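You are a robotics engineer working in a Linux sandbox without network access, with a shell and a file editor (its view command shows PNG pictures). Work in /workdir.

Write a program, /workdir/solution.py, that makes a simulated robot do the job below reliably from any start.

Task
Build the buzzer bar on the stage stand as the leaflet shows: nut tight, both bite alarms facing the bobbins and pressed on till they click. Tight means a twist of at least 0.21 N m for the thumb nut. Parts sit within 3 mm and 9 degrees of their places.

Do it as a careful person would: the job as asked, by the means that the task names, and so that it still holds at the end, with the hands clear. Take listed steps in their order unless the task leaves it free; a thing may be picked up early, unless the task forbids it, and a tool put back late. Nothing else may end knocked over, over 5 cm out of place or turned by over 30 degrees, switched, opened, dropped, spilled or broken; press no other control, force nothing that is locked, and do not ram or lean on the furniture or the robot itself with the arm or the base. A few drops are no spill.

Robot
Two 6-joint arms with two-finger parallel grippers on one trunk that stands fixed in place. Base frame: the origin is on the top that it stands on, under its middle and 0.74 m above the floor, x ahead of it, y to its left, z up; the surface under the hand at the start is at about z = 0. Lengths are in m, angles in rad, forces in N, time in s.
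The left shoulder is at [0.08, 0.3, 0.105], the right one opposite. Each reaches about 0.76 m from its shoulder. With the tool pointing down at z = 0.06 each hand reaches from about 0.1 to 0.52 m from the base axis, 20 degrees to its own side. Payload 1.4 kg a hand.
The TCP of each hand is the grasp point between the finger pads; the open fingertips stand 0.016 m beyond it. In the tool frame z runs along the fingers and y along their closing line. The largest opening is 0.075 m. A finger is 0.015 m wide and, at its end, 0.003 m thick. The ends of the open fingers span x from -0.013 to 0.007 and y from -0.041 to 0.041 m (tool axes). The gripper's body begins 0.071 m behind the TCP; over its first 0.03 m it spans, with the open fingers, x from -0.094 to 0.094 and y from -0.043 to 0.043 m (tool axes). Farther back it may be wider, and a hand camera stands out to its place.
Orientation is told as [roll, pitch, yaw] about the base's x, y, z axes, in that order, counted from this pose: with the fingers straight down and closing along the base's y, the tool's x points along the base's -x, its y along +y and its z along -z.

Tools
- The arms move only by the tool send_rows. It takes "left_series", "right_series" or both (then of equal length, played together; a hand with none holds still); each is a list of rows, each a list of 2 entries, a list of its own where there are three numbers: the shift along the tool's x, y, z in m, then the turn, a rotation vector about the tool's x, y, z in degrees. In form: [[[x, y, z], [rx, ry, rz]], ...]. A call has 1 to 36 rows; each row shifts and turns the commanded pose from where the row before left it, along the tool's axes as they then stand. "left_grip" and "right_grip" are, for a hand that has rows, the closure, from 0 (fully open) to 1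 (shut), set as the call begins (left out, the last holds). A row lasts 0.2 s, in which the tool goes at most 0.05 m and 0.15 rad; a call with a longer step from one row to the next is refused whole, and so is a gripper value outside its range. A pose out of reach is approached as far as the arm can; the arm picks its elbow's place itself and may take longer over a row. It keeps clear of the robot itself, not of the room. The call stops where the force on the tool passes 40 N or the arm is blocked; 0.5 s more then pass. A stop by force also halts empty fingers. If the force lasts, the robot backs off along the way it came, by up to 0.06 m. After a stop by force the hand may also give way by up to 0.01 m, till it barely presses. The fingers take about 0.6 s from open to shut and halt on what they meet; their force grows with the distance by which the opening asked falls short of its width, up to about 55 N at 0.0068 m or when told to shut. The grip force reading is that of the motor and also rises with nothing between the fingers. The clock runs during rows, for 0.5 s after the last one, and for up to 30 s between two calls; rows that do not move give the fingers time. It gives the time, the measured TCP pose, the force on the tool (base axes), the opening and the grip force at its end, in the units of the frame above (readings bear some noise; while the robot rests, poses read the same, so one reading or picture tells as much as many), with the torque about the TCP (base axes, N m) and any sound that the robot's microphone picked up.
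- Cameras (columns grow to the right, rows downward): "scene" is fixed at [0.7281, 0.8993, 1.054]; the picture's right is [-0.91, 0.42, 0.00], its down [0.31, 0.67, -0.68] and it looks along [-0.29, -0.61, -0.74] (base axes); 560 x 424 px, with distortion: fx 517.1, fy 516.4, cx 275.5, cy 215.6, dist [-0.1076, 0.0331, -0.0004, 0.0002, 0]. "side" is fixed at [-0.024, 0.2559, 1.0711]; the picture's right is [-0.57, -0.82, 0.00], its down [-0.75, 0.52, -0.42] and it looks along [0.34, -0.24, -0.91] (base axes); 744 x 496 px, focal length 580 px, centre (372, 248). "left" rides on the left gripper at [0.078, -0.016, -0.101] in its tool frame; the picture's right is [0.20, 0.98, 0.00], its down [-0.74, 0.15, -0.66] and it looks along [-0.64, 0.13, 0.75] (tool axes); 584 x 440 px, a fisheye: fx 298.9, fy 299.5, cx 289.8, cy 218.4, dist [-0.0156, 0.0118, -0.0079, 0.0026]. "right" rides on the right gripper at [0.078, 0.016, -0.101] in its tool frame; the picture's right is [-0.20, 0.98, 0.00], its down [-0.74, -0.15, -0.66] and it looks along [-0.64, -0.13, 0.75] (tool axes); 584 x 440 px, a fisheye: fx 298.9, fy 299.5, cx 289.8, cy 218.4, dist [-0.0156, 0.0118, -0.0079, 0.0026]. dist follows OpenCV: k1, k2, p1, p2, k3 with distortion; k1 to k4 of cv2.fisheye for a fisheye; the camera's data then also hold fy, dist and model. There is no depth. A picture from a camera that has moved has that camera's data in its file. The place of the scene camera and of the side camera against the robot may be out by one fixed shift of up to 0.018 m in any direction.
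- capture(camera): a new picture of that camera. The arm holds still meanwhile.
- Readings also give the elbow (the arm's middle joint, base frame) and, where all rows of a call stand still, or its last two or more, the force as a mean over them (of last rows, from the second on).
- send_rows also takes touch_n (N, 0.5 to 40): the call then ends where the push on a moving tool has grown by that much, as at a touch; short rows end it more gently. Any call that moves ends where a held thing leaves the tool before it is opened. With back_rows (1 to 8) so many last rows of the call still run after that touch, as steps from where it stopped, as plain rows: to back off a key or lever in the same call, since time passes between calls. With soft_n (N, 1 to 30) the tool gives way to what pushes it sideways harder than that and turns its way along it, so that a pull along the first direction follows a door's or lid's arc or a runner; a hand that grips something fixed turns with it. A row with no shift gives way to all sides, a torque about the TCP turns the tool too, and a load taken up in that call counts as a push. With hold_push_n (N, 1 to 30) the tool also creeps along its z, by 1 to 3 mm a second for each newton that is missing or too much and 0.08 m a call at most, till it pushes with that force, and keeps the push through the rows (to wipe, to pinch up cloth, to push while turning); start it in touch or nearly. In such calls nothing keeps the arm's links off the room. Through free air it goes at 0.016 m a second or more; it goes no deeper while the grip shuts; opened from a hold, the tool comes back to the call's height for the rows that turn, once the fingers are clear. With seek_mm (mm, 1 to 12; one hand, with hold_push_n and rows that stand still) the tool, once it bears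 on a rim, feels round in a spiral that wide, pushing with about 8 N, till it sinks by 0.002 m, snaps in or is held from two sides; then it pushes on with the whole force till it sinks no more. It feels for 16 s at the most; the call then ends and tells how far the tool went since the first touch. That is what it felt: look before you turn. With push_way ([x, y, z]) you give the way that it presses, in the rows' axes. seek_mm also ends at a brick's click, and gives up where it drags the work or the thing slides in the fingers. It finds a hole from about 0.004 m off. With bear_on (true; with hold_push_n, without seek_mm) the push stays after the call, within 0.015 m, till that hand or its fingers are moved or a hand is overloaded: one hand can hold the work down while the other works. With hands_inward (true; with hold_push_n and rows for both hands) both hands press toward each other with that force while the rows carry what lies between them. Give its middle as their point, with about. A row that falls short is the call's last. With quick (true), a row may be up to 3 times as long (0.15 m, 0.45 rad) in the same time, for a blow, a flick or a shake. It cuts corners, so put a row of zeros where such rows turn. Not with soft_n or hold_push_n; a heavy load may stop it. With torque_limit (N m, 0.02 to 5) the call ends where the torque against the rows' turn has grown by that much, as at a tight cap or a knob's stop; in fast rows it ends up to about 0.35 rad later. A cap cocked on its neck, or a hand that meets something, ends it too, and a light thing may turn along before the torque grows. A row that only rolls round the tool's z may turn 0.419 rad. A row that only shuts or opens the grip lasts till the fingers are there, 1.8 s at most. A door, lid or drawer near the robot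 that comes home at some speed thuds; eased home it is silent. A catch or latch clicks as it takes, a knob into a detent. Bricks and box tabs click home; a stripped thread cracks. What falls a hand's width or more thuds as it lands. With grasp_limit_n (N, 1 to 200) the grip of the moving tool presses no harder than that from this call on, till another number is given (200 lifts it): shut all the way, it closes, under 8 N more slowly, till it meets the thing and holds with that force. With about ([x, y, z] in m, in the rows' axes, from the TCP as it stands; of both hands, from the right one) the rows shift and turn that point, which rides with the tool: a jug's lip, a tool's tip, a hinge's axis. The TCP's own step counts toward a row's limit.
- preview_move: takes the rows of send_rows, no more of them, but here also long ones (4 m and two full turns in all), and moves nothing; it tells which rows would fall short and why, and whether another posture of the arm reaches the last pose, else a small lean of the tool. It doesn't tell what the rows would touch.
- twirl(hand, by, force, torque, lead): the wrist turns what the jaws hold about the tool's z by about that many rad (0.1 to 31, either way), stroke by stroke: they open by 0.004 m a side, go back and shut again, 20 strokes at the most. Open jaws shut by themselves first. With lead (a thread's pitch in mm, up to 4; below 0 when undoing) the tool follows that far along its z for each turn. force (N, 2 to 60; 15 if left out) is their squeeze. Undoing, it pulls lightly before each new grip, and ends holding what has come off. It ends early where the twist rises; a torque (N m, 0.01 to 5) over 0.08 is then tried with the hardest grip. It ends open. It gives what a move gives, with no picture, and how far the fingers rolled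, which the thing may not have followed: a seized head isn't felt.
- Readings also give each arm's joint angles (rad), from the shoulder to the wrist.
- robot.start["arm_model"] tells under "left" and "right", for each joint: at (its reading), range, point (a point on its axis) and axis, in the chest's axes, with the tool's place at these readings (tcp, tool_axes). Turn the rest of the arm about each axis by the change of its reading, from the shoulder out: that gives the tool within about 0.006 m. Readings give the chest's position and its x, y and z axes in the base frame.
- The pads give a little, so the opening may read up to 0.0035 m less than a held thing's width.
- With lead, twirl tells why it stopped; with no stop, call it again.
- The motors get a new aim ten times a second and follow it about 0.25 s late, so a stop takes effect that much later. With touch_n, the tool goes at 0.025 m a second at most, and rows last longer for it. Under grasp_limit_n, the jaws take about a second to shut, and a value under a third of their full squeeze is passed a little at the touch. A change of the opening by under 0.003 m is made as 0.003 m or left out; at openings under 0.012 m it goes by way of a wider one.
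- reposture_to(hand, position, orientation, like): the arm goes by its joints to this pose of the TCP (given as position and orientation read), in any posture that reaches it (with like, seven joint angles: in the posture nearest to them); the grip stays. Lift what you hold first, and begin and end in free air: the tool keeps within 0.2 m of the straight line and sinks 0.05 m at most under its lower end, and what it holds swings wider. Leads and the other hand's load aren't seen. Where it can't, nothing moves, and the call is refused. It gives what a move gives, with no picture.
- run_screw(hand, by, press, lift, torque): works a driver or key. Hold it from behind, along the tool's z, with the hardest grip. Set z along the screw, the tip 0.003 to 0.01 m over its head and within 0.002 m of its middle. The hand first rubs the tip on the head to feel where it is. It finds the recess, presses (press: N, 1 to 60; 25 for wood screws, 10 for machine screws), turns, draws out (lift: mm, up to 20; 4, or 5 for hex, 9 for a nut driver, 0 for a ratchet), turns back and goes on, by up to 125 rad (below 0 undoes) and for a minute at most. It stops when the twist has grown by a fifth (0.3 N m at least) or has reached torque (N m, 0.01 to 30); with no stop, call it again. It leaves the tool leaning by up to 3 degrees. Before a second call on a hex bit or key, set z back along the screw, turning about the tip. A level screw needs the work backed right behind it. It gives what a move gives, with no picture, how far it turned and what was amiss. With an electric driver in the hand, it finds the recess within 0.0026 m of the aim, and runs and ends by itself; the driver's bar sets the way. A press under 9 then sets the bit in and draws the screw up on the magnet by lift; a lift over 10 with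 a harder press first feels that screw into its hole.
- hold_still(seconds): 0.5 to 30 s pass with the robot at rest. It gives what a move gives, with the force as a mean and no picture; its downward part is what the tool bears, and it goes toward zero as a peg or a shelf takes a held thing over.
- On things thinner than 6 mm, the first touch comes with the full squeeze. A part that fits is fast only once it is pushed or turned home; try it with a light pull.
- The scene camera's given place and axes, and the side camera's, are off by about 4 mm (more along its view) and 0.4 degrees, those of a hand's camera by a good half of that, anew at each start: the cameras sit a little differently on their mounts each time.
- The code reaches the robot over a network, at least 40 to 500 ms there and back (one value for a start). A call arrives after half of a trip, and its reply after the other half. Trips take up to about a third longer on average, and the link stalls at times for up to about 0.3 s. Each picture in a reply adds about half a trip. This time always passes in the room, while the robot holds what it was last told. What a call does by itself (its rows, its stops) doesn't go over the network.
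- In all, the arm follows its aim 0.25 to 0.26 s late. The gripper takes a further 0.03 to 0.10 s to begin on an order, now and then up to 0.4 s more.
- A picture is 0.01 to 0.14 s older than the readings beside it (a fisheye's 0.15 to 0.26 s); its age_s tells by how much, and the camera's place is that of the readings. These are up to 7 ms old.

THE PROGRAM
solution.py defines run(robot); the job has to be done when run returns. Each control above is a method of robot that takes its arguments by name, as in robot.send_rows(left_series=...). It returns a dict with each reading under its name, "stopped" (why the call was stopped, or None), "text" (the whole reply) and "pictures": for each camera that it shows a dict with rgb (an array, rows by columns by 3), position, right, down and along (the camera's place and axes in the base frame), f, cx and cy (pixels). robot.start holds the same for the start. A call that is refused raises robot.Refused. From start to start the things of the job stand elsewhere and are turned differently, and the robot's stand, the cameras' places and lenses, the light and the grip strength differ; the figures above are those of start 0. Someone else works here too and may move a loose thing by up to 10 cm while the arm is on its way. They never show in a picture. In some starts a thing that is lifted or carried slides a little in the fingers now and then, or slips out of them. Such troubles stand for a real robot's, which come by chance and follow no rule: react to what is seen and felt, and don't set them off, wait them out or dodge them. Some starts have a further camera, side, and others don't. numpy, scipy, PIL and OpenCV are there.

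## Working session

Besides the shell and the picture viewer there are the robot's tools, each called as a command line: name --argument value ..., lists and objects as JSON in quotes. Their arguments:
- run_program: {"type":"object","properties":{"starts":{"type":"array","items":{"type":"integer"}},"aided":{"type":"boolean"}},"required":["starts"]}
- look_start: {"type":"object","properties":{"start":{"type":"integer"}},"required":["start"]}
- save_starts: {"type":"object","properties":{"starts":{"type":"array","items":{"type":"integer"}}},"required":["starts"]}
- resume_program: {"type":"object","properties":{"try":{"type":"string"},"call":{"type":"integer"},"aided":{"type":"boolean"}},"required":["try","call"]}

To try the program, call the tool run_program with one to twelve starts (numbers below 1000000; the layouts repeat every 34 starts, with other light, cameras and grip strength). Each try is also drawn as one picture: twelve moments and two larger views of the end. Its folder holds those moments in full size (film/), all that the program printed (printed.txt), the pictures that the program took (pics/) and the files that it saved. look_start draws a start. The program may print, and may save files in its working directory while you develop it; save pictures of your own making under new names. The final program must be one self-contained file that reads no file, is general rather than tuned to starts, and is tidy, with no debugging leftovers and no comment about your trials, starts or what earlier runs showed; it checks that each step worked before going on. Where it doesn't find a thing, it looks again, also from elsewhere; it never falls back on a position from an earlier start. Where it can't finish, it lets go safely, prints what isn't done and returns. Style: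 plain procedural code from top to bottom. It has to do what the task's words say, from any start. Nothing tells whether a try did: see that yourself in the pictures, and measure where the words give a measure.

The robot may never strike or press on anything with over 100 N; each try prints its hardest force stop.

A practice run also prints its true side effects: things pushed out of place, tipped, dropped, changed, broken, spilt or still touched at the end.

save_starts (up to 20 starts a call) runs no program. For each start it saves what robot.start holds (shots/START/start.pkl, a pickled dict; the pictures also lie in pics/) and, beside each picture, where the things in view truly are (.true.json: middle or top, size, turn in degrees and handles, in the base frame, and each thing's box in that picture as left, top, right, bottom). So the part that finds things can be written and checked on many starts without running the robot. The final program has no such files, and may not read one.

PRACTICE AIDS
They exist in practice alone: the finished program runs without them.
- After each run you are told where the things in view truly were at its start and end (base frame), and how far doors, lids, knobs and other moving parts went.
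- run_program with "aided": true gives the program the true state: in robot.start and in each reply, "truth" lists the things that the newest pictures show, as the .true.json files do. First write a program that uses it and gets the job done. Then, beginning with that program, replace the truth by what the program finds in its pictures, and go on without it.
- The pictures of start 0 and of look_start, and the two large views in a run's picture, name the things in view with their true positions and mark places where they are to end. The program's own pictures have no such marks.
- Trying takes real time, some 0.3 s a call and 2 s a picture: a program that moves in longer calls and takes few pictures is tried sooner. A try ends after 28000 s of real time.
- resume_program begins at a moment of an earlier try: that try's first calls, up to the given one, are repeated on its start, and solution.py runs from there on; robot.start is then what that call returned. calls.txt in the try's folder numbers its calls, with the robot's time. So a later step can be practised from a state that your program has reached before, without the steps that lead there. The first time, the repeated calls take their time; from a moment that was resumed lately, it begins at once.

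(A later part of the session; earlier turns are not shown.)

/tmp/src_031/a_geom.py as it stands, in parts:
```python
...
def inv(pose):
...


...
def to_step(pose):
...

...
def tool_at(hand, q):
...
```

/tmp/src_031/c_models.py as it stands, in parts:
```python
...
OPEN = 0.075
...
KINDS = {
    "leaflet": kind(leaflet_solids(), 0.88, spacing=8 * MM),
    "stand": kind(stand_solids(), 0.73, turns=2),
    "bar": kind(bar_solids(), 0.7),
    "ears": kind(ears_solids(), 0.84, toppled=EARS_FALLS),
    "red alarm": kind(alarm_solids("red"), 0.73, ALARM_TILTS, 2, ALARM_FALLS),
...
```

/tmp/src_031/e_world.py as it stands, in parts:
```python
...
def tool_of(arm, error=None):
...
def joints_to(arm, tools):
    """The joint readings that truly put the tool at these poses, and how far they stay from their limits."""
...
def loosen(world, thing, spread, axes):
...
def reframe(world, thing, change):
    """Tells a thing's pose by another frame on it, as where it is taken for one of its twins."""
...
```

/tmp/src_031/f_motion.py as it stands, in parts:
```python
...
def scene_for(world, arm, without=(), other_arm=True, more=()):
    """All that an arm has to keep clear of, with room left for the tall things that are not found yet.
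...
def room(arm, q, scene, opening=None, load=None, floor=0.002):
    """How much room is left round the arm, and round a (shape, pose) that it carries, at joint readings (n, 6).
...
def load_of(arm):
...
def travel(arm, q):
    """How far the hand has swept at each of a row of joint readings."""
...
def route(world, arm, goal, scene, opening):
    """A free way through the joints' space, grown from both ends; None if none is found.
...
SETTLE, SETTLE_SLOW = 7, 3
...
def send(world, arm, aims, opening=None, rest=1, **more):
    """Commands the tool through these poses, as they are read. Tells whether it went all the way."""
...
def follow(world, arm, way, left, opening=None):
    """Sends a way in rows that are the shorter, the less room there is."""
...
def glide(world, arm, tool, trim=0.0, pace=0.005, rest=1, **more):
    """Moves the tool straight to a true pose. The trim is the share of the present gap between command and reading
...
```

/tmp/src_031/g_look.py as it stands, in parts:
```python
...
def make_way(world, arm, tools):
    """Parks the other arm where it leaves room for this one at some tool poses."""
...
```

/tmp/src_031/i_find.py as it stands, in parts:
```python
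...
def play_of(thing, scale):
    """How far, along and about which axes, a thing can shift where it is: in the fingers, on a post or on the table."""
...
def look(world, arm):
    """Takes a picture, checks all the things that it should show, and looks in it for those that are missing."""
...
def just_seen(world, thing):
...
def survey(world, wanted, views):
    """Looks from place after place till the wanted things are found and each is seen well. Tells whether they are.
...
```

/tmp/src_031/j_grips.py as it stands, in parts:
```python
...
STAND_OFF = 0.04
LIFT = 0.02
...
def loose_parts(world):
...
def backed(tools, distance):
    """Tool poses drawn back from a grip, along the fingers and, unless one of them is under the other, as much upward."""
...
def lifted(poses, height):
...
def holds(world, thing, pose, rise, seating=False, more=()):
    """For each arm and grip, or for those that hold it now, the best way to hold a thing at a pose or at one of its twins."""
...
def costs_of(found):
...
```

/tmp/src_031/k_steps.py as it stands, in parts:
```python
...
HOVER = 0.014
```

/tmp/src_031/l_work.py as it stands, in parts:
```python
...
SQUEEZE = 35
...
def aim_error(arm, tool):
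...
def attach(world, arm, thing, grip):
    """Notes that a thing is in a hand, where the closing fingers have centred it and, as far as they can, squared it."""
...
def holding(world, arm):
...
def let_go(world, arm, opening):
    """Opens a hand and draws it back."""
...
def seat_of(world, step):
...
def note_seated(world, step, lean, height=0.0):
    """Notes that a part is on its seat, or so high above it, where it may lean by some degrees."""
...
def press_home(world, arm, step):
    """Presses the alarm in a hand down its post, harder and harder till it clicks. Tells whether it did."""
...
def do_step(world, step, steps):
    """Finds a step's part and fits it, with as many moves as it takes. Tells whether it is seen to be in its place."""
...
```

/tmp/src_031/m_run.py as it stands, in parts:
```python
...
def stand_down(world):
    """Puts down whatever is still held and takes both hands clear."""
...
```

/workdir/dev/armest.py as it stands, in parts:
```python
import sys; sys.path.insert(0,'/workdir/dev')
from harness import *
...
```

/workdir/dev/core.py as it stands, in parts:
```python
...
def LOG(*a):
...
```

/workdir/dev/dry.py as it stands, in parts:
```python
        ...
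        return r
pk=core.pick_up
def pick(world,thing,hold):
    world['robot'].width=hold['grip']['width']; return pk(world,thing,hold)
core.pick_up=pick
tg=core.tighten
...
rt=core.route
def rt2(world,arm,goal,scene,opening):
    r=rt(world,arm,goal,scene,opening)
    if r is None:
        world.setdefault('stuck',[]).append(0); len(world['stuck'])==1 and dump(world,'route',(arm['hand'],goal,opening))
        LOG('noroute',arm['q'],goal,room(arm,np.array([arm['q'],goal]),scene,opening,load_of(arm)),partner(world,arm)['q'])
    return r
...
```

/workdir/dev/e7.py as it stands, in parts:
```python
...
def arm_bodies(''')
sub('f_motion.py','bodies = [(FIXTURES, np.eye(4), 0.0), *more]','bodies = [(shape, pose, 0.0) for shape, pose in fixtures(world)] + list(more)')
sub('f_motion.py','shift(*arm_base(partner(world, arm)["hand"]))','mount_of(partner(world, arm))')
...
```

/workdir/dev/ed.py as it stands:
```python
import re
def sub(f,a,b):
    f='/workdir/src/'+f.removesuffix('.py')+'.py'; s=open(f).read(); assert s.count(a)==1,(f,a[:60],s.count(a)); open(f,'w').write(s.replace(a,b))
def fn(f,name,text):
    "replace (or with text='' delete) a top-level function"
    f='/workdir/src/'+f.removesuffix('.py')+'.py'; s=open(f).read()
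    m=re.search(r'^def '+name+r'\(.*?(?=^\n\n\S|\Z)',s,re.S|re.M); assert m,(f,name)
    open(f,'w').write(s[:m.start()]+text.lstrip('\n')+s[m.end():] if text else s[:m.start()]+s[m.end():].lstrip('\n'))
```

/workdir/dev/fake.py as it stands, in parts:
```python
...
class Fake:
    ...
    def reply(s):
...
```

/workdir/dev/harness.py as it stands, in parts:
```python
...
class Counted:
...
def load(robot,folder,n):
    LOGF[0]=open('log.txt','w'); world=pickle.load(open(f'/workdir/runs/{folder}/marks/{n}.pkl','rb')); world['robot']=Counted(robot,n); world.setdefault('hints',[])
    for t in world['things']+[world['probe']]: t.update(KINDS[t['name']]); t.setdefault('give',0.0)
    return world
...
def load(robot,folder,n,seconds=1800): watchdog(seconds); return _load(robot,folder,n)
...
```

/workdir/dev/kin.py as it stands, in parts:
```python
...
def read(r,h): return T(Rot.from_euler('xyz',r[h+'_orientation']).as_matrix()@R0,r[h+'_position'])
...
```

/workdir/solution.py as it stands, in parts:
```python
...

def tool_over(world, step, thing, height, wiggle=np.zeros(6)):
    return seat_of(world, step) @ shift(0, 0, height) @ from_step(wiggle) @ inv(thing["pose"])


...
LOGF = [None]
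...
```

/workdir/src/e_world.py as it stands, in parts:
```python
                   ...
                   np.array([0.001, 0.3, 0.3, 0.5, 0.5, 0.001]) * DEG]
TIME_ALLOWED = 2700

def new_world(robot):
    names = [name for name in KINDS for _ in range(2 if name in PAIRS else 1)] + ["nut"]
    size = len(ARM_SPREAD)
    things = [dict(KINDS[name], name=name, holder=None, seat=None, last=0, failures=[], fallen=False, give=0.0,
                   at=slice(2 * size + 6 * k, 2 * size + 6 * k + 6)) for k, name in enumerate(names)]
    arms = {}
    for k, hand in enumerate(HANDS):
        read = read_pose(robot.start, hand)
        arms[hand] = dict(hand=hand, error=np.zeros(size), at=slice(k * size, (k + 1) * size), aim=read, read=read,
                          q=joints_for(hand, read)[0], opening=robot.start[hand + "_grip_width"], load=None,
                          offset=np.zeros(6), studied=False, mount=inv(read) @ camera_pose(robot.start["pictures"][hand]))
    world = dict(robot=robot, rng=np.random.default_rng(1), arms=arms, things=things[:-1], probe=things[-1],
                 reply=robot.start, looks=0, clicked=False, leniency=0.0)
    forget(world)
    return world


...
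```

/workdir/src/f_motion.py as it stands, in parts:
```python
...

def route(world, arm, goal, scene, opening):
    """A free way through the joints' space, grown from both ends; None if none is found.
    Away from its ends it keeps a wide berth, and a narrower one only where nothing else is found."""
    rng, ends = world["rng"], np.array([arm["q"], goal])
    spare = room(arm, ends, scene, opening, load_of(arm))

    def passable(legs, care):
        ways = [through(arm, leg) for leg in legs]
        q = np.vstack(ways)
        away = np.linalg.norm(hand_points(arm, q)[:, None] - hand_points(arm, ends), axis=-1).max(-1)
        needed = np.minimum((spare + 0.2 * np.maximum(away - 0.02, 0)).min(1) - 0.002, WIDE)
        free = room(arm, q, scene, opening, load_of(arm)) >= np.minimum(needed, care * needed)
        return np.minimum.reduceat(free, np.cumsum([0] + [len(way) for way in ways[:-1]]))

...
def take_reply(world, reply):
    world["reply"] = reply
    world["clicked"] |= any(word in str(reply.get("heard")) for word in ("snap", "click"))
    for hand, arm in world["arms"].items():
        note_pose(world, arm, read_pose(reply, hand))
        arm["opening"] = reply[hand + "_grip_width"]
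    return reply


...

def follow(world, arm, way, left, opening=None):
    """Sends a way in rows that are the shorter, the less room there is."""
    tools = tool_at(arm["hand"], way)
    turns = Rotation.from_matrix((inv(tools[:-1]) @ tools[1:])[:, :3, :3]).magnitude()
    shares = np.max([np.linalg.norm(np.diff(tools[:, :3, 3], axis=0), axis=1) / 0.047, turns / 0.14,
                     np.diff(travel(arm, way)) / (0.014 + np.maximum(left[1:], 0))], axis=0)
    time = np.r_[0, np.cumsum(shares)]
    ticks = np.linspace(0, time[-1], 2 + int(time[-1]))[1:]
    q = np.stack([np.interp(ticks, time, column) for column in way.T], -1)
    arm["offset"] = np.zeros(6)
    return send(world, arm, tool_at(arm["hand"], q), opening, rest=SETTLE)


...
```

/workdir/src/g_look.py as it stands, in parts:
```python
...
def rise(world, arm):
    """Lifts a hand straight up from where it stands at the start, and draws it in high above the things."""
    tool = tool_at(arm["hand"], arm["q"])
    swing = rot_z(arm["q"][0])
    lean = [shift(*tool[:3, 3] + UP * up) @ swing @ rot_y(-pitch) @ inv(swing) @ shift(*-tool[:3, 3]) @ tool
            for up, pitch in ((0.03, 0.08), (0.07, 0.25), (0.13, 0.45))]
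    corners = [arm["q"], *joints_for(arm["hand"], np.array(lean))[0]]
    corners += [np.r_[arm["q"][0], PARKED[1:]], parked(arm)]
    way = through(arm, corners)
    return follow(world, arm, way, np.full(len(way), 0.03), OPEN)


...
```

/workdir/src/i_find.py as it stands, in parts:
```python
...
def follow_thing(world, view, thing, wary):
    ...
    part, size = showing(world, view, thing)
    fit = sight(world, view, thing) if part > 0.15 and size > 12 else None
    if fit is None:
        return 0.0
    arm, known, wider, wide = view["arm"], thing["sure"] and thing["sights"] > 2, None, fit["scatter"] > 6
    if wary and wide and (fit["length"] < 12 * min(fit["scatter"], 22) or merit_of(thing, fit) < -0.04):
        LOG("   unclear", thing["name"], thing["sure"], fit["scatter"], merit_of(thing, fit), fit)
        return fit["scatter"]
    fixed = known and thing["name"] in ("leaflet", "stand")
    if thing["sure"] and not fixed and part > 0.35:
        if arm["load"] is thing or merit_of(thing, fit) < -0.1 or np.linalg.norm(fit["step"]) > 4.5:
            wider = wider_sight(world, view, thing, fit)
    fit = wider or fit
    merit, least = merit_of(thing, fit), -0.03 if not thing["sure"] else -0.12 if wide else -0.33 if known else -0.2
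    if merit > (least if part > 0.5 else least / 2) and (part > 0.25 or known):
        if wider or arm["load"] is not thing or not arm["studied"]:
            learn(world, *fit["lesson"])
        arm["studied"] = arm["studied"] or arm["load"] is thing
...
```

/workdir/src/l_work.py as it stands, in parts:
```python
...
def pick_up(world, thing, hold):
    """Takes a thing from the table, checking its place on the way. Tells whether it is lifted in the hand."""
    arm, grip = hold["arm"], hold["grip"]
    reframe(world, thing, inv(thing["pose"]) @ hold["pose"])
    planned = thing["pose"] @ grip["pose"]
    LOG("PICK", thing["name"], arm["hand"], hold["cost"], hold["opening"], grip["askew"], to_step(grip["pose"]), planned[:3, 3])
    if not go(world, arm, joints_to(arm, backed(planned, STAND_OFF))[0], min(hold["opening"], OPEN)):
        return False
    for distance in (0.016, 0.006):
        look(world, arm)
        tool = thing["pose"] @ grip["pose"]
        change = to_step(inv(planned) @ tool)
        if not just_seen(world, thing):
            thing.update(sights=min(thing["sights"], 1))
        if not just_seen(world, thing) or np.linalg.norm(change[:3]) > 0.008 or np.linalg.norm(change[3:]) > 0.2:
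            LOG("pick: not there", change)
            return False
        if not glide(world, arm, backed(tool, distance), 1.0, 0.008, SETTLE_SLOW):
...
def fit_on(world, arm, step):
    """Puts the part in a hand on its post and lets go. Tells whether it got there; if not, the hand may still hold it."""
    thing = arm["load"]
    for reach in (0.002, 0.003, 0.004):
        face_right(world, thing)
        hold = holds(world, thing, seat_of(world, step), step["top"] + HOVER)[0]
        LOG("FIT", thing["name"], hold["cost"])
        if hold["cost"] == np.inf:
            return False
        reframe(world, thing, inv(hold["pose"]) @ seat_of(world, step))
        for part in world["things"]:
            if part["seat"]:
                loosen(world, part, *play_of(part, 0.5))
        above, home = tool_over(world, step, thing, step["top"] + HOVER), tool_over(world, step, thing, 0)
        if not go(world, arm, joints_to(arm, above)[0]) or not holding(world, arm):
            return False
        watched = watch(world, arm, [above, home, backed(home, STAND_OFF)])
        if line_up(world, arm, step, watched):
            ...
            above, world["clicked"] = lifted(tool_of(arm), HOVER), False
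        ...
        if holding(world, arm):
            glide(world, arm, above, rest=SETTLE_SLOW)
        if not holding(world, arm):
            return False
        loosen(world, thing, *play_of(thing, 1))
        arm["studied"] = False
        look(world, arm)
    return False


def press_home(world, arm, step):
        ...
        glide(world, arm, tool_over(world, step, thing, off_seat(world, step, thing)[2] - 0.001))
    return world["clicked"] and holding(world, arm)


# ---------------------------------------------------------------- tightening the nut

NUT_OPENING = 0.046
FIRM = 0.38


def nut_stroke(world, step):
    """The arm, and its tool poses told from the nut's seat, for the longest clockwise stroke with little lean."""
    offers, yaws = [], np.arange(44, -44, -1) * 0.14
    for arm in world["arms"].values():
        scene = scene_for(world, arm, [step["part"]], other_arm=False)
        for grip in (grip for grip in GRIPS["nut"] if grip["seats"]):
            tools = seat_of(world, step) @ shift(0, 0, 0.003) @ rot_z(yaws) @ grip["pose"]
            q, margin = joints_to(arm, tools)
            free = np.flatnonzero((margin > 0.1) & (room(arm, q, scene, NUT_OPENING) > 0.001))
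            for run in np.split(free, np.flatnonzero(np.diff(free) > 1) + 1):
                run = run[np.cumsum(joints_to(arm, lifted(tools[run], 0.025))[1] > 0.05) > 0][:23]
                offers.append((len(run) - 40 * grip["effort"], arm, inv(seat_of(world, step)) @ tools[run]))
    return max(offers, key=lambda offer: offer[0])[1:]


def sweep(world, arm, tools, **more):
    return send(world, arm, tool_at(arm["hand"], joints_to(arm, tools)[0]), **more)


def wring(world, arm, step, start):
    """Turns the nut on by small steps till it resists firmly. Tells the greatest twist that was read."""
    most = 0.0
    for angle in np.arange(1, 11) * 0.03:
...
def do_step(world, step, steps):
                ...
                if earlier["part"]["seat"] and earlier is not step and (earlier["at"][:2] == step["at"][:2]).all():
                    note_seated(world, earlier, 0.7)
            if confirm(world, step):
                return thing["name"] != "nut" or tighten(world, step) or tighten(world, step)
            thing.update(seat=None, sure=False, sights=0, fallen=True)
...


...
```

```bash
cd /workdir; cat > /tmp/e1.py <<'E'
import sys; sys.path.insert(0,'/workdir/dev')
from ed import *
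fn('f_motion','go','''
def sweep_room(arm, q, scene, opening):
    """How much room is left at joint readings while the fingers go from their present opening to another."""
    return np.min([room(arm, q, scene, width) for width in np.linspace(arm["opening"], opening, 7)], axis=0)


def go(world, arm, goal, opening=None):
    """Moves an arm to joint readings through free air. It sets its opening at the first place that has room for that."""
    scene = scene_for(world, arm)
    if opening is not None and abs(opening - arm["opening"]) > 0.003:
        if sweep_room(arm, arm["q"][None], scene, opening)[0] < 0.004:
            way = route(world, arm, goal, scene)
            if way is None:
                return False
            way = way[:2 + np.argmax(np.r_[sweep_room(arm, way, scene, opening)[1:] > 0.012, True])]
            LOG("cramped", arm["hand"], travel(arm, way)[-1])
            if not follow(world, arm, way, room(arm, way, scene)):
                return False
        send(world, arm, [], opening)
    way = route(world, arm, goal, scene)
    LOG("go", arm["hand"], None if way is None else travel(arm, way)[-1])
    return way is not None and follow(world, arm, way, room(arm, way, scene, load=load_of(arm)))
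''')
sub('f_motion','def route(world, arm, goal, scene, opening):','def route(world, arm, goal, scene):')
sub('f_motion','spare = room(arm, ends, scene, opening, load_of(arm))','spare = room(arm, ends, scene, load=load_of(arm))')
sub('f_motion','free = room(arm, q, scene, opening, load_of(arm)) >=','free = room(arm, q, scene, load=load_of(arm)) >=')
sub('f_motion','def follow(world, arm, way, left, opening=None):','def follow(world, arm, way, left):')
sub('f_motion','tool_at(arm["hand"], q), opening, rest=SETTLE)','tool_at(arm["hand"], q), rest=SETTLE)')
sub('g_look','np.full(len(way), 0.03), OPEN)','np.full(len(way), 0.03))')
sub('f_motion','''    world["clicked"] |= any(word in str(reply.get("heard")) for word in ("snap", "click"))
''','''    world["clicked"] |= any(word in str(reply.get("heard")) for word in ("snap", "click"))
    world["popped"] |= "pop" in str(reply.get("heard"))
''')
sub('e_world','clicked=False, leniency=0.0','clicked=False, popped=False, leniency=0.0')
sub('e_world','fallen=False, give=0.0,\n','fallen=False, clamped=False, give=0.0,\n')
sub('e_world','TIME_ALLOWED = 2700','TIME_ALLOWED = 3600')
sub('i_find','''    fixed = known and thing["name"] in ("leaflet", "stand")
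''','''    fixed = thing["clamped"] or (known and thing["name"] in ("leaflet", "stand"))
''')
fn('l_work','pick_up','''
def grasp(world, thing, hold):
    """Shuts a hand on a thing, checking its place on the way. Tells whether the hand has it."""
    arm, grip = hold["arm"], hold["grip"]
    reframe(world, thing, inv(thing["pose"]) @ hold["pose"])
    planned = thing["pose"] @ grip["pose"]
    LOG("PICK", thing["name"], arm["hand"], hold["cost"], hold["opening"], grip["askew"], to_step(grip["pose"]), planned[:3, 3])
    if not go(world, arm, joints_to(arm, backed(planned, STAND_OFF))[0], min(hold["opening"], OPEN)):
        return False
    for distance in (0.016, 0.006):
        look(world, arm)
        tool = thing["pose"] @ grip["pose"]
        change = to_step(inv(planned) @ tool)
        if not just_seen(world, thing):
            thing.update(sights=min(thing["sights"], 1))
        if not just_seen(world, thing) or np.linalg.norm(change[:3]) > 0.008 or np.linalg.norm(change[3:]) > 0.2:
            LOG("pick: not there", change)
            return False
        if not glide(world, arm, backed(tool, distance), 1.0, 0.008, SETTLE_SLOW):
            return False
    for trim in (0.8, 0.6, 0.6):
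        if trim == 0.8 or aim_error(arm, tool) > 0.0012:
            glide(world, arm, tool, trim)
    LOG("at grip", to_step(inv(tool) @ tool_of(arm)) * 1000, world["reply"][arm["hand"] + "_ft_force"])
    if aim_error(arm, tool) < 0.004:
        send(world, arm, [], 0.0, grasp_limit_n=SQUEEZE)
        LOG("closed", arm["opening"] * 1000, grip["width"] * 1000, world["reply"][arm["hand"] + "_finger_force"])
        if -0.0045 - 0.02 * grip["askew"] < arm["opening"] - grip["width"] < 0.004 + 0.02 * grip["askew"] and arm["opening"] > 0.001:
            attach(world, arm, thing, grip)
            look(world, arm)
            return True
    let_go(world, arm, hold["opening"])
    loosen(world, thing, *play_of(thing, 3))
    return False


def pick_up(world, thing, hold):
    """Takes a thing from the table. Tells whether it is lifted in the hand."""
    arm = hold["arm"]
    if not grasp(world, thing, hold):
        return False
    glide(world, arm, lifted(tool_of(arm), LIFT))
    return holding(world, arm)
''')
sub('l_work','''        if hold["cost"] == np.inf:
            return False
        reframe(world, thing, inv(hold["pose"]) @ seat_of(world, step))''','''        if hold["cost"] == np.inf or world["popped"]:
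            return False
        reframe(world, thing, inv(hold["pose"]) @ seat_of(world, step))''')
sub('l_work','''            glide(world, arm, above, rest=SETTLE_SLOW)
        if not holding(world, arm):
            return False
''','''            glide(world, arm, above, rest=SETTLE_SLOW)
        if step["on"]["clamped"]:
            note_seated(world, step["on"]["seat"], 0.7)
        if not holding(world, arm):
            return False
''')
sub('l_work','''    return world["clicked"] and holding(world, arm)
''','''    return world["clicked"] and holding(world, arm)


def press_again(world, step):
    """Takes hold of an alarm that may have come loose on its post, and presses it home. Tells whether it clicked."""
    thing = step["part"]
    for _ in range(3):
        found = holds(world, thing, thing["pose"], HOVER, True)
        hold = found[np.argmin(costs_of(found))]
        if hold["cost"] == np.inf:
            return False
        arm, tool = hold["arm"], hold["pose"] @ hold["grip"]["pose"]
        make_way(world, arm, [tool])
        if grasp(world, thing, hold):
            world["clicked"] = False
            press_home(world, arm, step)
            note_seated(world, step, 0.7)
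            let_go(world, arm, hold["opening"])
            return world["clicked"]
        thing["failures"].append((arm["hand"], tool))
    return False


def mend(world, steps, near):
    """If a catch was heard to pop, presses the alarms again till one clicks, first the one nearer to a step's place."""
    alarms = [step for step in steps if "alarm" in step["part"]["name"] and step["part"]["seat"]]
    for step in sorted(alarms, key=lambda step: np.linalg.norm((step["nominal"] - near["nominal"])[:3, 3])):
        if world["popped"] and press_again(world, step):
            world["popped"] = False
    world.update(popped=False, unmended=world["unmended"] or (world["popped"] and bool(alarms)))
''')
sub('e_world','popped=False, leniency','popped=False, unmended=False, leniency')
sub('l_work','''            return False
        survey(world, [part for part in loose_parts(world) if not part["sure"]], 4)''','''            return False
        mend(world, steps, step)
        survey(world, [part for part in loose_parts(world) if not part["sure"]], 4)''')
sub('l_work','''                    note_seated(world, earlier, 0.7)
''','''                    note_seated(world, earlier, 0.7)
                    earlier["part"]["clamped"] = earlier["part"]["name"] == "arm"
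''')
E
python3 /tmp/e1.py; grep -n "def build" -A24 src/*.py; grep -n "route(\|follow(" src/*.py dev/dry.py
```

```text
src/m_run.py:3:def build(world):
src/m_run.py-4-    """Does the leaflet's steps in their order, and checks the whole set at the end. Tells what is left undone."""
src/m_run.py-5-    if not get_ready(world):
src/m_run.py-6-        return ["the whole set; not found: " + ", ".join(t["name"] for t in world["things"] if not t["sure"])]
src/m_run.py-7-    steps = assign_parts(world)
src/m_run.py-8-    clear_site(world, steps)
src/m_run.py-9-    for number, step in enumerate(steps):
src/m_run.py-10-        if not do_step(world, step, steps):
src/m_run.py-11-            return [later["part"]["name"] for later in steps[number:]]
src/m_run.py-12-    undone, since = [], world["looks"]
src/m_run.py-13-    for step in steps:
src/m_run.py-14-        thing = step["part"]
src/m_run.py-15-        if not confirm(world, step, since):
src/m_run.py-16-            if "bobbin" in thing["name"]:
src/m_run.py-17-                thing.update(seat=None, sure=False, sights=0, fallen=True)
src/m_run.py-18-            if thing["seat"] or not do_step(world, step, steps):
src/m_run.py-19-                undone.append(thing["name"] + " (not seen in its place)")
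src/m_run.py-20-    return undone
src/m_run.py-21-
src/m_run.py-22-
src/m_run.py-23-def stand_down(world):
src/m_run.py-24-    """Puts down whatever is still held and takes both hands clear."""
src/m_run.py-25-    for arm in world["arms"].values():
src/m_run.py-26-        if holding(world, arm):
src/m_run.py-27-            put_down(world, arm)
src/f_motion.py:107:def route(world, arm, goal, scene):
src/f_motion.py:181:def follow(world, arm, way, left):
src/f_motion.py:204:            way = route(world, arm, goal, scene)
src/f_motion.py:209:            if not follow(world, arm, way, room(arm, way, scene)):
src/f_motion.py:212:    way = route(world, arm, goal, scene)
src/f_motion.py:214:    return way is not None and follow(world, arm, way, room(arm, way, scene, load=load_of(arm)))
src/g_look.py:104:    return follow(world, arm, way, np.full(len(way), 0.03))
```

```bash
cd /workdir; cat > /tmp/e2.py <<'E'
import sys; sys.path.insert(0,'/workdir/dev')
from ed import *
fn('l_work','mend','''
def mend(world, steps, near):
    """If a catch was heard to pop, presses the alarms again till one clicks, first the one nearer to a step's place."""
    alarms = [step for step in steps if "alarm" in step["part"]["name"] and step["part"]["seat"]]
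    alarms.sort(key=lambda step: np.linalg.norm((step["nominal"] - near["nominal"])[:3, 3]))
    if world["popped"] and alarms and not any(press_again(world, step) for step in alarms):
        print("A catch was heard to pop, and no alarm could be made to click again.")
    world["popped"] = False
''')
sub('e_world','popped=False, unmended=False, leniency','popped=False, leniency')
sub('m_run','''    undone, since = [], world["looks"]
''','''    mend(world, steps, steps[-1])
    undone, since = [], world["looks"]
''')
sub('m_run','''if "bobbin" in thing["name"]:''','''if thing["name"].endswith(("alarm", "bobbin")):''')
E
python3 /tmp/e2.py
sed -i 's/def rt2(world,arm,goal,scene,opening):/def rt2(world,arm,goal,scene,opening=None):/; s/r=rt(world,arm,goal,scene,opening)/r=rt(world,arm,goal,scene)/; s/^pk=core.pick_up/pk=core.grasp/; s/^core.pick_up=pick/core.grasp=pick/' dev/dry.py
sed -i "s/t.setdefault('give',0.0)/t.setdefault('give',0.0); t.setdefault('clamped',False); world.setdefault('popped',False)/" dev/harness.py
cat dev/build.py; cat dev/core.py; cd dev; timeout 500 python3 dry.py 1 2
```

```text
# src -> solution.py; "log" keeps the dev logging (not for the final program); further args are extra tails
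import glob,re,sys,ast
text=open('/workdir/src/0_head.txt').read()+''.join(open(f).read() for f in sorted(glob.glob('/workdir/src/[a-x]_*.py')))
clean=re.sub(r'^ *(LOG|LOGVIEW|MARK)\(.*\n','',text,flags=re.M)
names=[n.name for n in ast.parse(clean).body if isinstance(n,ast.FunctionDef)]
print(len(clean.split('\n')),'lines; unused:',[n for n in names if len(re.findall(r'\b'+n+r'\b',clean))<2 and n!='run'],'twice:',{n for n in names if names.count(n)>1},'longest',max(map(len,clean.split('\n'))))
out=text+''.join(open('/workdir/dev/'+f).read() for f in ['devtail.txt']+sys.argv[2:]) if sys.argv[1:2]==['log'] else clean
ast.parse(out); open('/workdir/solution.py','w').write(out)
import glob as _g,pickle,sys,time,json
LOGF=[None]
def _fmt(a):
    if isinstance(a,dict) and 'share' in a: return '{'+' '.join(f'{k[:3]}={a[k]:.2f}' for k in('share','agreement','colour','seen','bare') if k in a)+f" len={a['length']:.0f} step={np.linalg.norm(a['step']):.1f}"+'}'
    if isinstance(a,(float,np.floating)): return f'{a:.3f}'
    return str(a)
def LOG(*a):
    if LOGF[0]: print(*map(_fmt,a),file=LOGF[0],flush=True)
for _f in sorted(_g.glob('/workdir/src/[a-x]_*.py')): exec(compile(open(_f).read(),_f,'exec'))
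np.set_printoptions(precision=3,suppress=True,linewidth=170)
def LOGVIEW(world,view): pass
def MARK(world,name): pass
def tilt_of(pose): return math.acos(np.clip(pose[2, 2], -1, 1))
1 113s rows 1673 picks 12 noroute 0 noplan 0 failed [] watch [0.6  0.24 0.28 0.29 0.15 0.19 0.44 0.26 0.14 0.16]
2 97s rows 2057 picks 16 noroute 0 noplan 0 failed [] watch [0.37 0.41 0.37 0.29 0.28 0.32 0.39 0.61 0.21 0.04]
```

```bash
cd /workdir; wc -l runs/030_start143/solution.py; tail -30 runs/030_start143/solution.py; cat dev/devtail.txt; ls dev; grep -n "MARK" runs/031_start168/log.txt | tail -3
```

```text
9 runs/030_start143/solution.py
import cv2,numpy as np
def run(robot):
    print({k:v for k,v in robot.start.items() if k not in('pictures','text','arm_model')})
    ims=[]
    for k in range(9):
        r=robot.capture(camera="left"); p=r["pictures"]["left"]
        im=p['rgb'].astype(float)[40:160,200:400]; red=(im[...,0]>1.7*im[...,1])&(im[...,0]>45)
        print(k,p['position'],p['along'],p['age_s'],np.argwhere(red).mean(0).round(1),red.sum(),[k for k in r if k!='pictures'][:6])
    print(r['text'])


# ---- development logging
import faulthandler, os, pickle, time
np.set_printoptions(precision=3, suppress=True, linewidth=170)
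LOGF = [None]
def tilt_of(pose): return math.acos(np.clip(pose[2, 2], -1, 1))
def _fmt(a):
    if isinstance(a,dict) and 'share' in a: return '{'+' '.join(f'{k[:3]}={a[k]:.2f}' for k in('share','agreement','colour','seen','bare') if k in a)+f" len={a['length']:.0f} step={np.linalg.norm(a['step']):.1f}"+'}'
    return f'{a:.3f}' if isinstance(a,(float,np.floating)) else str(a)
def LOG(*a): print(*map(_fmt,a),file=LOGF[0],flush=True)
class Counted:
    def __init__(s,robot,n=0): s.r=robot; s.n=n; s.start=robot.start; s.Refused=robot.Refused; s.truth=None
    def __getattr__(s,k):
        f=getattr(s.r,k)
        def g(**a):
            s.n+=1; r=f(**a); s.truth=r.get('truth') or s.truth
            if r.get('heard'): LOG('HEARD',s.n,r['heard'])
            return r
        return g
def LOGVIEW(world,view):
    arm=view['arm']; os.makedirs('views',exist_ok=True); R=world['robot']
    S=[(t['name'],pose_of(world,t),t['sure'],t['last']==world['looks']) for t in world['things'] if t['pose'] is not None]
    pic=dict(view['picture']); pic['rgb']=cv2.imencode('.png',pic['rgb'])[1]
    pickle.dump(dict(pic=pic,C=camera_of(arm),things=S,truth=R.truth,n=R.n,t=world['reply'].get('t'),hand=arm['hand'],tool=tool_of(arm),opening=arm['opening']),open(f"views/{world['looks']:03d}.pkl",'wb'))
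def MARK(world,name):
    R=world['robot']; os.makedirs('marks',exist_ok=True); LOG('MARK',name,R.n,world['reply'].get('t'),'look',world['looks'])
    strip=lambda t:{k:t.pop(k) for k in list(t) if k in('shape','rests') or isinstance(k,tuple)}
    kept=[strip(t) for t in world['things']+[world['probe']]]
    pickle.dump(dict(world,robot=None,reply={k:v for k,v in world['reply'].items() if k!='pictures'}),open(f'marks/{R.n}.pkl','wb'))
    for t,k in zip(world['things']+[world['probe']],kept): t.update(k)
_do_step,_run=do_step,run
def do_step(world,step,steps):
    world['steps']=steps; MARK(world,'step '+step['part']['name']); done=_do_step(world,step,steps)
    if not done: MARK(world,'FAILED')
    return done
def run(robot):
    faulthandler.dump_traceback_later(4200,exit=True); LOGF[0]=open('log.txt','w'); _run(Counted(robot)); LOG('END cpu',time.process_time())
__pycache__
accept.pkl
accept.py
aid.py
armest.py
as.sh
assoc.py
ba.pkl
ba.py
bias.pkl
bias.py
build.py
camfit.py
cl.py
col.py
core.py
cu.py
cuat.py
data.py
det1.pkl
det1.py
det2.py
det3.py
det4.py
det5.py
det6.py
det7.py
devtail.txt
draw.py
dry.py
e1.py
e2.py
e3.py
e4.py
e5.py
e6.py
e7.py
e8.py
ed.py
err.py
err2.py
err3.py
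explore.py
fake.py
fing.py
fit1.py
foundstat.py
hand0.py
harness.py
hem.py
jt.py
kin.py
knob.py
knob2.py
lg.sh
mot.py
ov.py
plan1.py
plan2.py
pressstat.py
rank.py
refind.py
refind2.py
replay.py
ring.py
risechk.py
shapes.py
stable.py
stats.pkl
stats.py
sv.py
t1.py
t10.py
t11.py
t12.py
t13.py
t14.py
t2.py
t3.py
t4.py
t5.py
t6.py
t7.py
t8.py
t9.py
top.py
top2.py
tune_arm.py
view.py
why.py
1365:MARK lined 445 965.300 look 131
1397:MARK step red bobbin 457 978.700 look 133
1686:MARK FAILED 528 1189.000 look 164
```

```bash
cd /workdir; cat > dev/resume.txt <<'E'
import glob
def run(robot):
    faulthandler.dump_traceback_later(1800,exit=True); LOGF[0]=open('log.txt','w')
    folder,n={978:('031_start168',457),1089:('031_start148',451),1476:('031_start148',667)}[int(robot.start['t'])]
    world=pickle.load(open(f'/workdir/runs/{folder}/marks/{n}.pkl','rb')); world['robot']=Counted(robot,n); world['popped']=n==667
    for t in world['things']+[world['probe']]: t.update(KINDS[t['name']]); t['clamped']=t['name']=='arm'
    steps=world['steps']
    if n==667:
        note_seated(world,steps[3],0.7); arm=world['arms']['right']; glide(world,arm,lifted(tool_of(arm),0.02))
    for step in steps:
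        if not step['part']['seat']: print(step['part']['name'],do_step(world,step,steps))
    mend(world,steps,steps[-1]); stand_down(world)
E
python3 dev/build.py log resume.txt
```

```text
2618 lines; unused: [] twice: set() longest 147
```

resume_program --try "031_start148" --call 667

```text
start 148: the program ran to its end; ended at 1589 s after 58 calls; force stops 0; side effects: none; picture: runs/032_start148/film.png
truly, at the start (base frame, m): buzzer bar middle [0.46, -0.116, 0.022], turned 104.0 degrees; bobbin arm middle [0.309, -0.038, 0.014], turned -46.0 degrees; snag ears middle [0.27, 0.097, 0.06], turned 177.0 degrees; red bobbin middle [0.232, -0.255, 0.014], turned -158.0 degrees; bobbin arm middle [0.269, -0.145, 0.014], turned 77.0 degrees; snag ears middle [0.516, -0.421, 0.06], turned -54.0 degrees; blue bobbin middle [0.238, -0.016, 0.014], turned -90.0 degrees; thumb nut middle [0.407, -0.356, 0.006], turned -4.0 degrees; red bite alarm middle [0.404, 0.207, 0.016], turned -7.0 degrees; blue bite alarm middle [0.328, -0.36, 0.017], turned -44.0 degrees; peg block middle [0.268, -0.39, 0.012], turned -71.0 degrees; peg block middle [0.408, 0.121, 0.012], turned -98.0 degrees; leaflet middle [0.688, 0.012, 0.133], turned -81.0 degrees
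truly, at the end (base frame, m): buzzer bar middle [0.355, -0.1, 0.084], turned -90.0 degrees; bobbin arm middle [0.312, -0.016, 0.09], turned -90.0 degrees; snag ears middle [0.348, -0.015, 0.145], turned -90.0 degrees; red bobbin middle [0.282, -0.016, 0.096], turned 116.0 degrees; bobbin arm middle [0.313, -0.183, 0.09], turned -94.0 degrees; snag ears middle [0.348, -0.185, 0.145], turned -90.0 degrees; blue bobbin middle [0.282, -0.181, 0.097], turned -104.0 degrees; thumb nut middle [0.37, -0.1, 0.082], turned 5.0 degrees; red bite alarm middle [0.338, -0.015, 0.136], turned -89.0 degrees; blue bite alarm middle [0.338, -0.185, 0.136], turned -90.0 degrees; peg block middle [0.268, -0.39, 0.012], turned -71.0 degrees; peg block middle [0.408, 0.121, 0.012], turned -98.0 degrees
blue bobbin True
```

```bash
cd /workdir; grep -vE "^   " runs/032_start148/log.txt | cut -c1-150
```

```text
MARK step blue bobbin 668 1478.300 look 180
PUT blue bobbin [ 0.229 -0.117  0.   ]
go right 0.284
look 181 right
down [  1.256   2.043   2.623  13.761 -12.243  -7.407] [-2.7, 2.4, 9.1]
look 182 right
go left 0.242
PICK blue alarm right 0.114 0.063 0.000 [-0.    -0.002  0.054 -1.872  1.872  0.59 ] [ 0.359 -0.162  0.147]
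go right 0.517
look 183 right
look 184 right
at grip [-0.241  0.186 -0.195  0.712 -3.933  5.749] [0.5, 2.0, 1.0]
closed 41.800 41.400 32.100
look 185 right
press 0.002 [ 0.338  1.136  1.191  9.148  0.176 -1.318] [-4.5, -0.8, 7.0]
press 0.005 [ 0.134  0.805  0.615 11.209  0.195 -1.396] [-3.2, -0.7, 12.6]
press 0.008 [ 0.715  0.797 -1.348 13.151  3.387 -0.255] [-4.8, 0.3, 17.6]
HEARD 690 snap
press 0.011 [ 1.018  0.702 -3.842 13.246  1.641 -0.434] [-5.9, 0.8, 20.1]
PICK blue bobbin right 0.068 0.041 0.000 [-0.001  0.     0.02   0.     2.653  0.   ] [ 0.234 -0.117  0.02 ]
cramped right 0.027
go right 0.292
look 186 right
look 187 right
at grip [-0.162 -1.006  0.084 -0.757  1.289  0.684] [-0.9, -1.8, -0.1]
closed 19.000 19.200 29.900
look 188 right
FIT blue bobbin 0.257
go right 0.325
watch 0.058 0.542 0.677 0.268
go left 0.276
look 189 right
look 190 left
lined [-1.677  0.996 25.665 -0.736  4.734  8.076]
look 191 right
look 192 left
lined [-0.438  0.333 22.14   2.798 -0.405  3.269]
MARK lined 713 1569.400 look 192
lower 17.000 [-0.078  0.681 17.959  2.707  0.307  2.078] [0.4, -0.6, 1.4]
lower 13.000 [-0.232 -0.053 14.04   0.73  -0.776  2.915] [1.9, 0.6, 1.7]
lower 9.000 [-0.643 -0.153  9.565  2.672 -0.738  3.134] [0.0, -0.5, 0.8]
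lower 5.000 [-0.572  0.264  6.278  2.639 -0.877  3.309] [0.4, -0.2, 1.9]
lower 1.000 [-0.362  0.748  1.246 -1.301 -2.915  1.582] [-0.3, 0.7, 1.8]
lower -2.000 [-0.    -0.09  -0.738  0.676 -2.823  1.681] [3.7, 2.9, 2.1]
look 193 right
SITS blue bobbin True [-0.435  0.023 -1.728] [ 0.213 -0.012  0.069]
look 194 left
SEATED blue bobbin True [ 0.019 -0.068 -0.869] [ 0.993  1.175 -0.002]
go left 0.324
go right 0.165
```

resume_program --try "031_start168" --call 457

```text
start 168: the program ran to its end; ended at 1359 s after 150 calls; force stops 0; side effects: none; picture: runs/033_start168/film.png
truly, at the start (base frame, m): buzzer bar middle [0.44, 0.326, 0.022], turned 144.0 degrees; bobbin arm middle [0.309, 0.495, 0.014], turned 140.0 degrees; snag ears middle [0.491, 0.474, 0.06], turned -27.0 degrees; red bobbin middle [0.162, 0.322, 0.014], turned -104.0 degrees; bobbin arm middle [0.297, 0.147, 0.014], turned -107.0 degrees; snag ears middle [0.24, 0.04, 0.06], turned -129.0 degrees; blue bobbin middle [0.368, 0.049, 0.014], turned 64.0 degrees; thumb nut middle [0.59, 0.214, 0.006], turned -179.0 degrees; red bite alarm middle [0.655, 0.411, 0.017], turned 84.0 degrees; blue bite alarm middle [0.221, 0.242, 0.016], turned 167.0 degrees; peg block middle [0.177, -0.021, 0.012], turned -135.0 degrees; leaflet middle [0.528, -0.072, 0.133], turned -128.0 degrees
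truly, at the end (base frame, m): buzzer bar middle [0.357, 0.209, 0.084], turned -136.0 degrees; bobbin arm middle [0.388, 0.298, 0.09], turned -135.0 degrees; snag ears middle [0.414, 0.273, 0.145], turned -134.0 degrees; red bobbin middle [0.367, 0.319, 0.096], turned -38.0 degrees; bobbin arm middle [0.266, 0.179, 0.09], turned -134.0 degrees; snag ears middle [0.292, 0.154, 0.145], turned -135.0 degrees; blue bobbin middle [0.244, 0.201, 0.096], turned 51.0 degrees; thumb nut middle [0.368, 0.198, 0.082], turned 117.0 degrees; red bite alarm middle [0.406, 0.281, 0.136], turned -135.0 degrees; blue bite alarm middle [0.285, 0.162, 0.136], turned -136.0 degrees; peg block middle [0.177, -0.021, 0.012], turned -135.0 degrees; leaflet middle [0.528, -0.072, 0.133], turned -128.0 degrees
red bobbin True
blue bobbin True
```

```bash
cd /workdir; python3 dev/build.py; cp -r src /tmp/src_034; python3 -m pyflakes solution.py 2>&1 | head; sed -n 1,32p solution.py; grep -nE "LOG|MARK|open\(|pickle|print\(|truth|/workdir|start [0-9]|trial" solution.py; grep -nE "^\s*#|  # " solution.py | grep -v -- "-----" | cut -c1-170
python3 - <<'E'
import ast,re
src=open('/workdir/solution.py').read(); t=ast.parse(src)
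for f in [n for n in ast.walk(t) if isinstance(n,ast.FunctionDef)]:
    st={n.id for n in ast.walk(f) if isinstance(n,ast.Name) and isinstance(n.ctx,ast.Store)}; ld={n.id for n in ast.walk(f) if isinstance(n,ast.Name) and isinstance(n.ctx,ast.Load)}
    un=[a.arg for a in f.args.args if a.arg not in ld]
    if (st-ld-{'_'}) or un: print(f.name,st-ld-{'_'},un)
top={n.id for s in t.body if isinstance(s,ast.Assign) for n in ast.walk(s) if isinstance(n,ast.Name) and isinstance(n.ctx,ast.Store)}
print([n for n in top if len(re.findall(r'\b'+n+r'\b',src))<2])
E
```

```text
2618 lines; unused: [] twice: set() longest 147
python3.13: No module named pyflakes
"""Builds the buzzer bar on the stage stand: bar, thumb nut, bobbin arms, snag ears, bite alarms, bobbins.

The hand cameras find the things by fitting solid models to the edges in their pictures. One Kalman filter learns
from these fits both where the things are and how far the arms' readings are out. Each part is picked up, set down
and gripped anew where it has to be, lined up over its post while the other hand watches, slid on and checked.
"""
import functools
import itertools
import math

import cv2
import numpy as np
from scipy.ndimage import distance_transform_edt
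from scipy.spatial.transform import Rotation

MM = 0.001
DEG = math.pi / 180
HANDS = ("left", "right")
UP = np.array([0.0, 0.0, 1.0])


# ---------------------------------------------------------------- geometry

def shift(x=0.0, y=0.0, z=0.0):
    pose = np.eye(4)
    pose[:3, 3] = x, y, z
    return pose


def turn(axis, angle):
    """Turn about x, y or z (axis 0, 1, 2); an array of angles gives an array of poses."""
    angle = np.asarray(angle, float)
2366:        print("A catch was heard to pop, and no alarm could be made to click again.")
2617:    print("Not done: " + "; ".join(undone) if undone else "The buzzer bar is built.")
325:# Measures in mm. Seen from the front of the finished set, x runs to the right, y to the back and z up.
393:# Cuts through a finger: z, the span in x, and the thickness. The first set encloses it, the second traces its tip.
478:# Each paint against the table's colour: lightness, blueness and greenness, and how much they vary.
685:# Each paint's log lightness, blueness and greenness against the table near it, and how much they vary.
749:# An arm's errors: joint offsets, its base, its tool, its camera, a wobble that changes as it moves, and sag.
1075:# Still rows before a picture, after a quick move and after a slow one: the hand goes on sinking when the motors have stopped.
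2002:# Each: the part, the step whose part bears it, its place on that part, how far above that the post ends,
2003:# and how far above it the part stops till it is turned or pressed home (mm).
seat_of set() ['world']
[]
```

```bash
cd /workdir; sed -i 's/seat_of(world, /seat_of(/g; s/tool_over(world, /tool_over(/g' src/*.py; sed -i 's/seat_of(world,/seat_of(/g' dev/dry.py; python3 dev/build.py; grep -c "seat_of(step\|tool_over(step" solution.py; grep -n "seat_of(\|tool_over(" solution.py | grep -v "seat_of(step)\|tool_over(step, " ; python3 - <<'E'
import ast,re
src=open('/workdir/solution.py').read(); t=ast.parse(src)
defs={n.name:n for n in t.body if isinstance(n,ast.FunctionDef)}
for c in ast.walk(t):
    if isinstance(c,ast.Call) and isinstance(c.func,ast.Name) and c.func.id in defs and not any(isinstance(a,ast.Starred) for a in c.args):
        a=defs[c.func.id].args; n=len(c.args)+len([k for k in c.keywords if k.arg in [x.arg for x in a.args]])
        if n<len(a.args)-len(a.defaults) or (len(c.args)>len(a.args) and not a.vararg): print('bad call',c.func.id,c.lineno)
for f in defs.values():
    ld={n.id for n in ast.walk(f) if isinstance(n,ast.Name) and isinstance(n.ctx,ast.Load)}
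    un=[a.arg for a in f.args.args if a.arg not in ld]
    if un: print(f.name,un)
E
cp solution.py /tmp/solution_034.py; rm -rf /tmp/src_034; cp -r src /tmp/src_034
```

```text
2618 lines; unused: [] twice: set() longest 147
26
```

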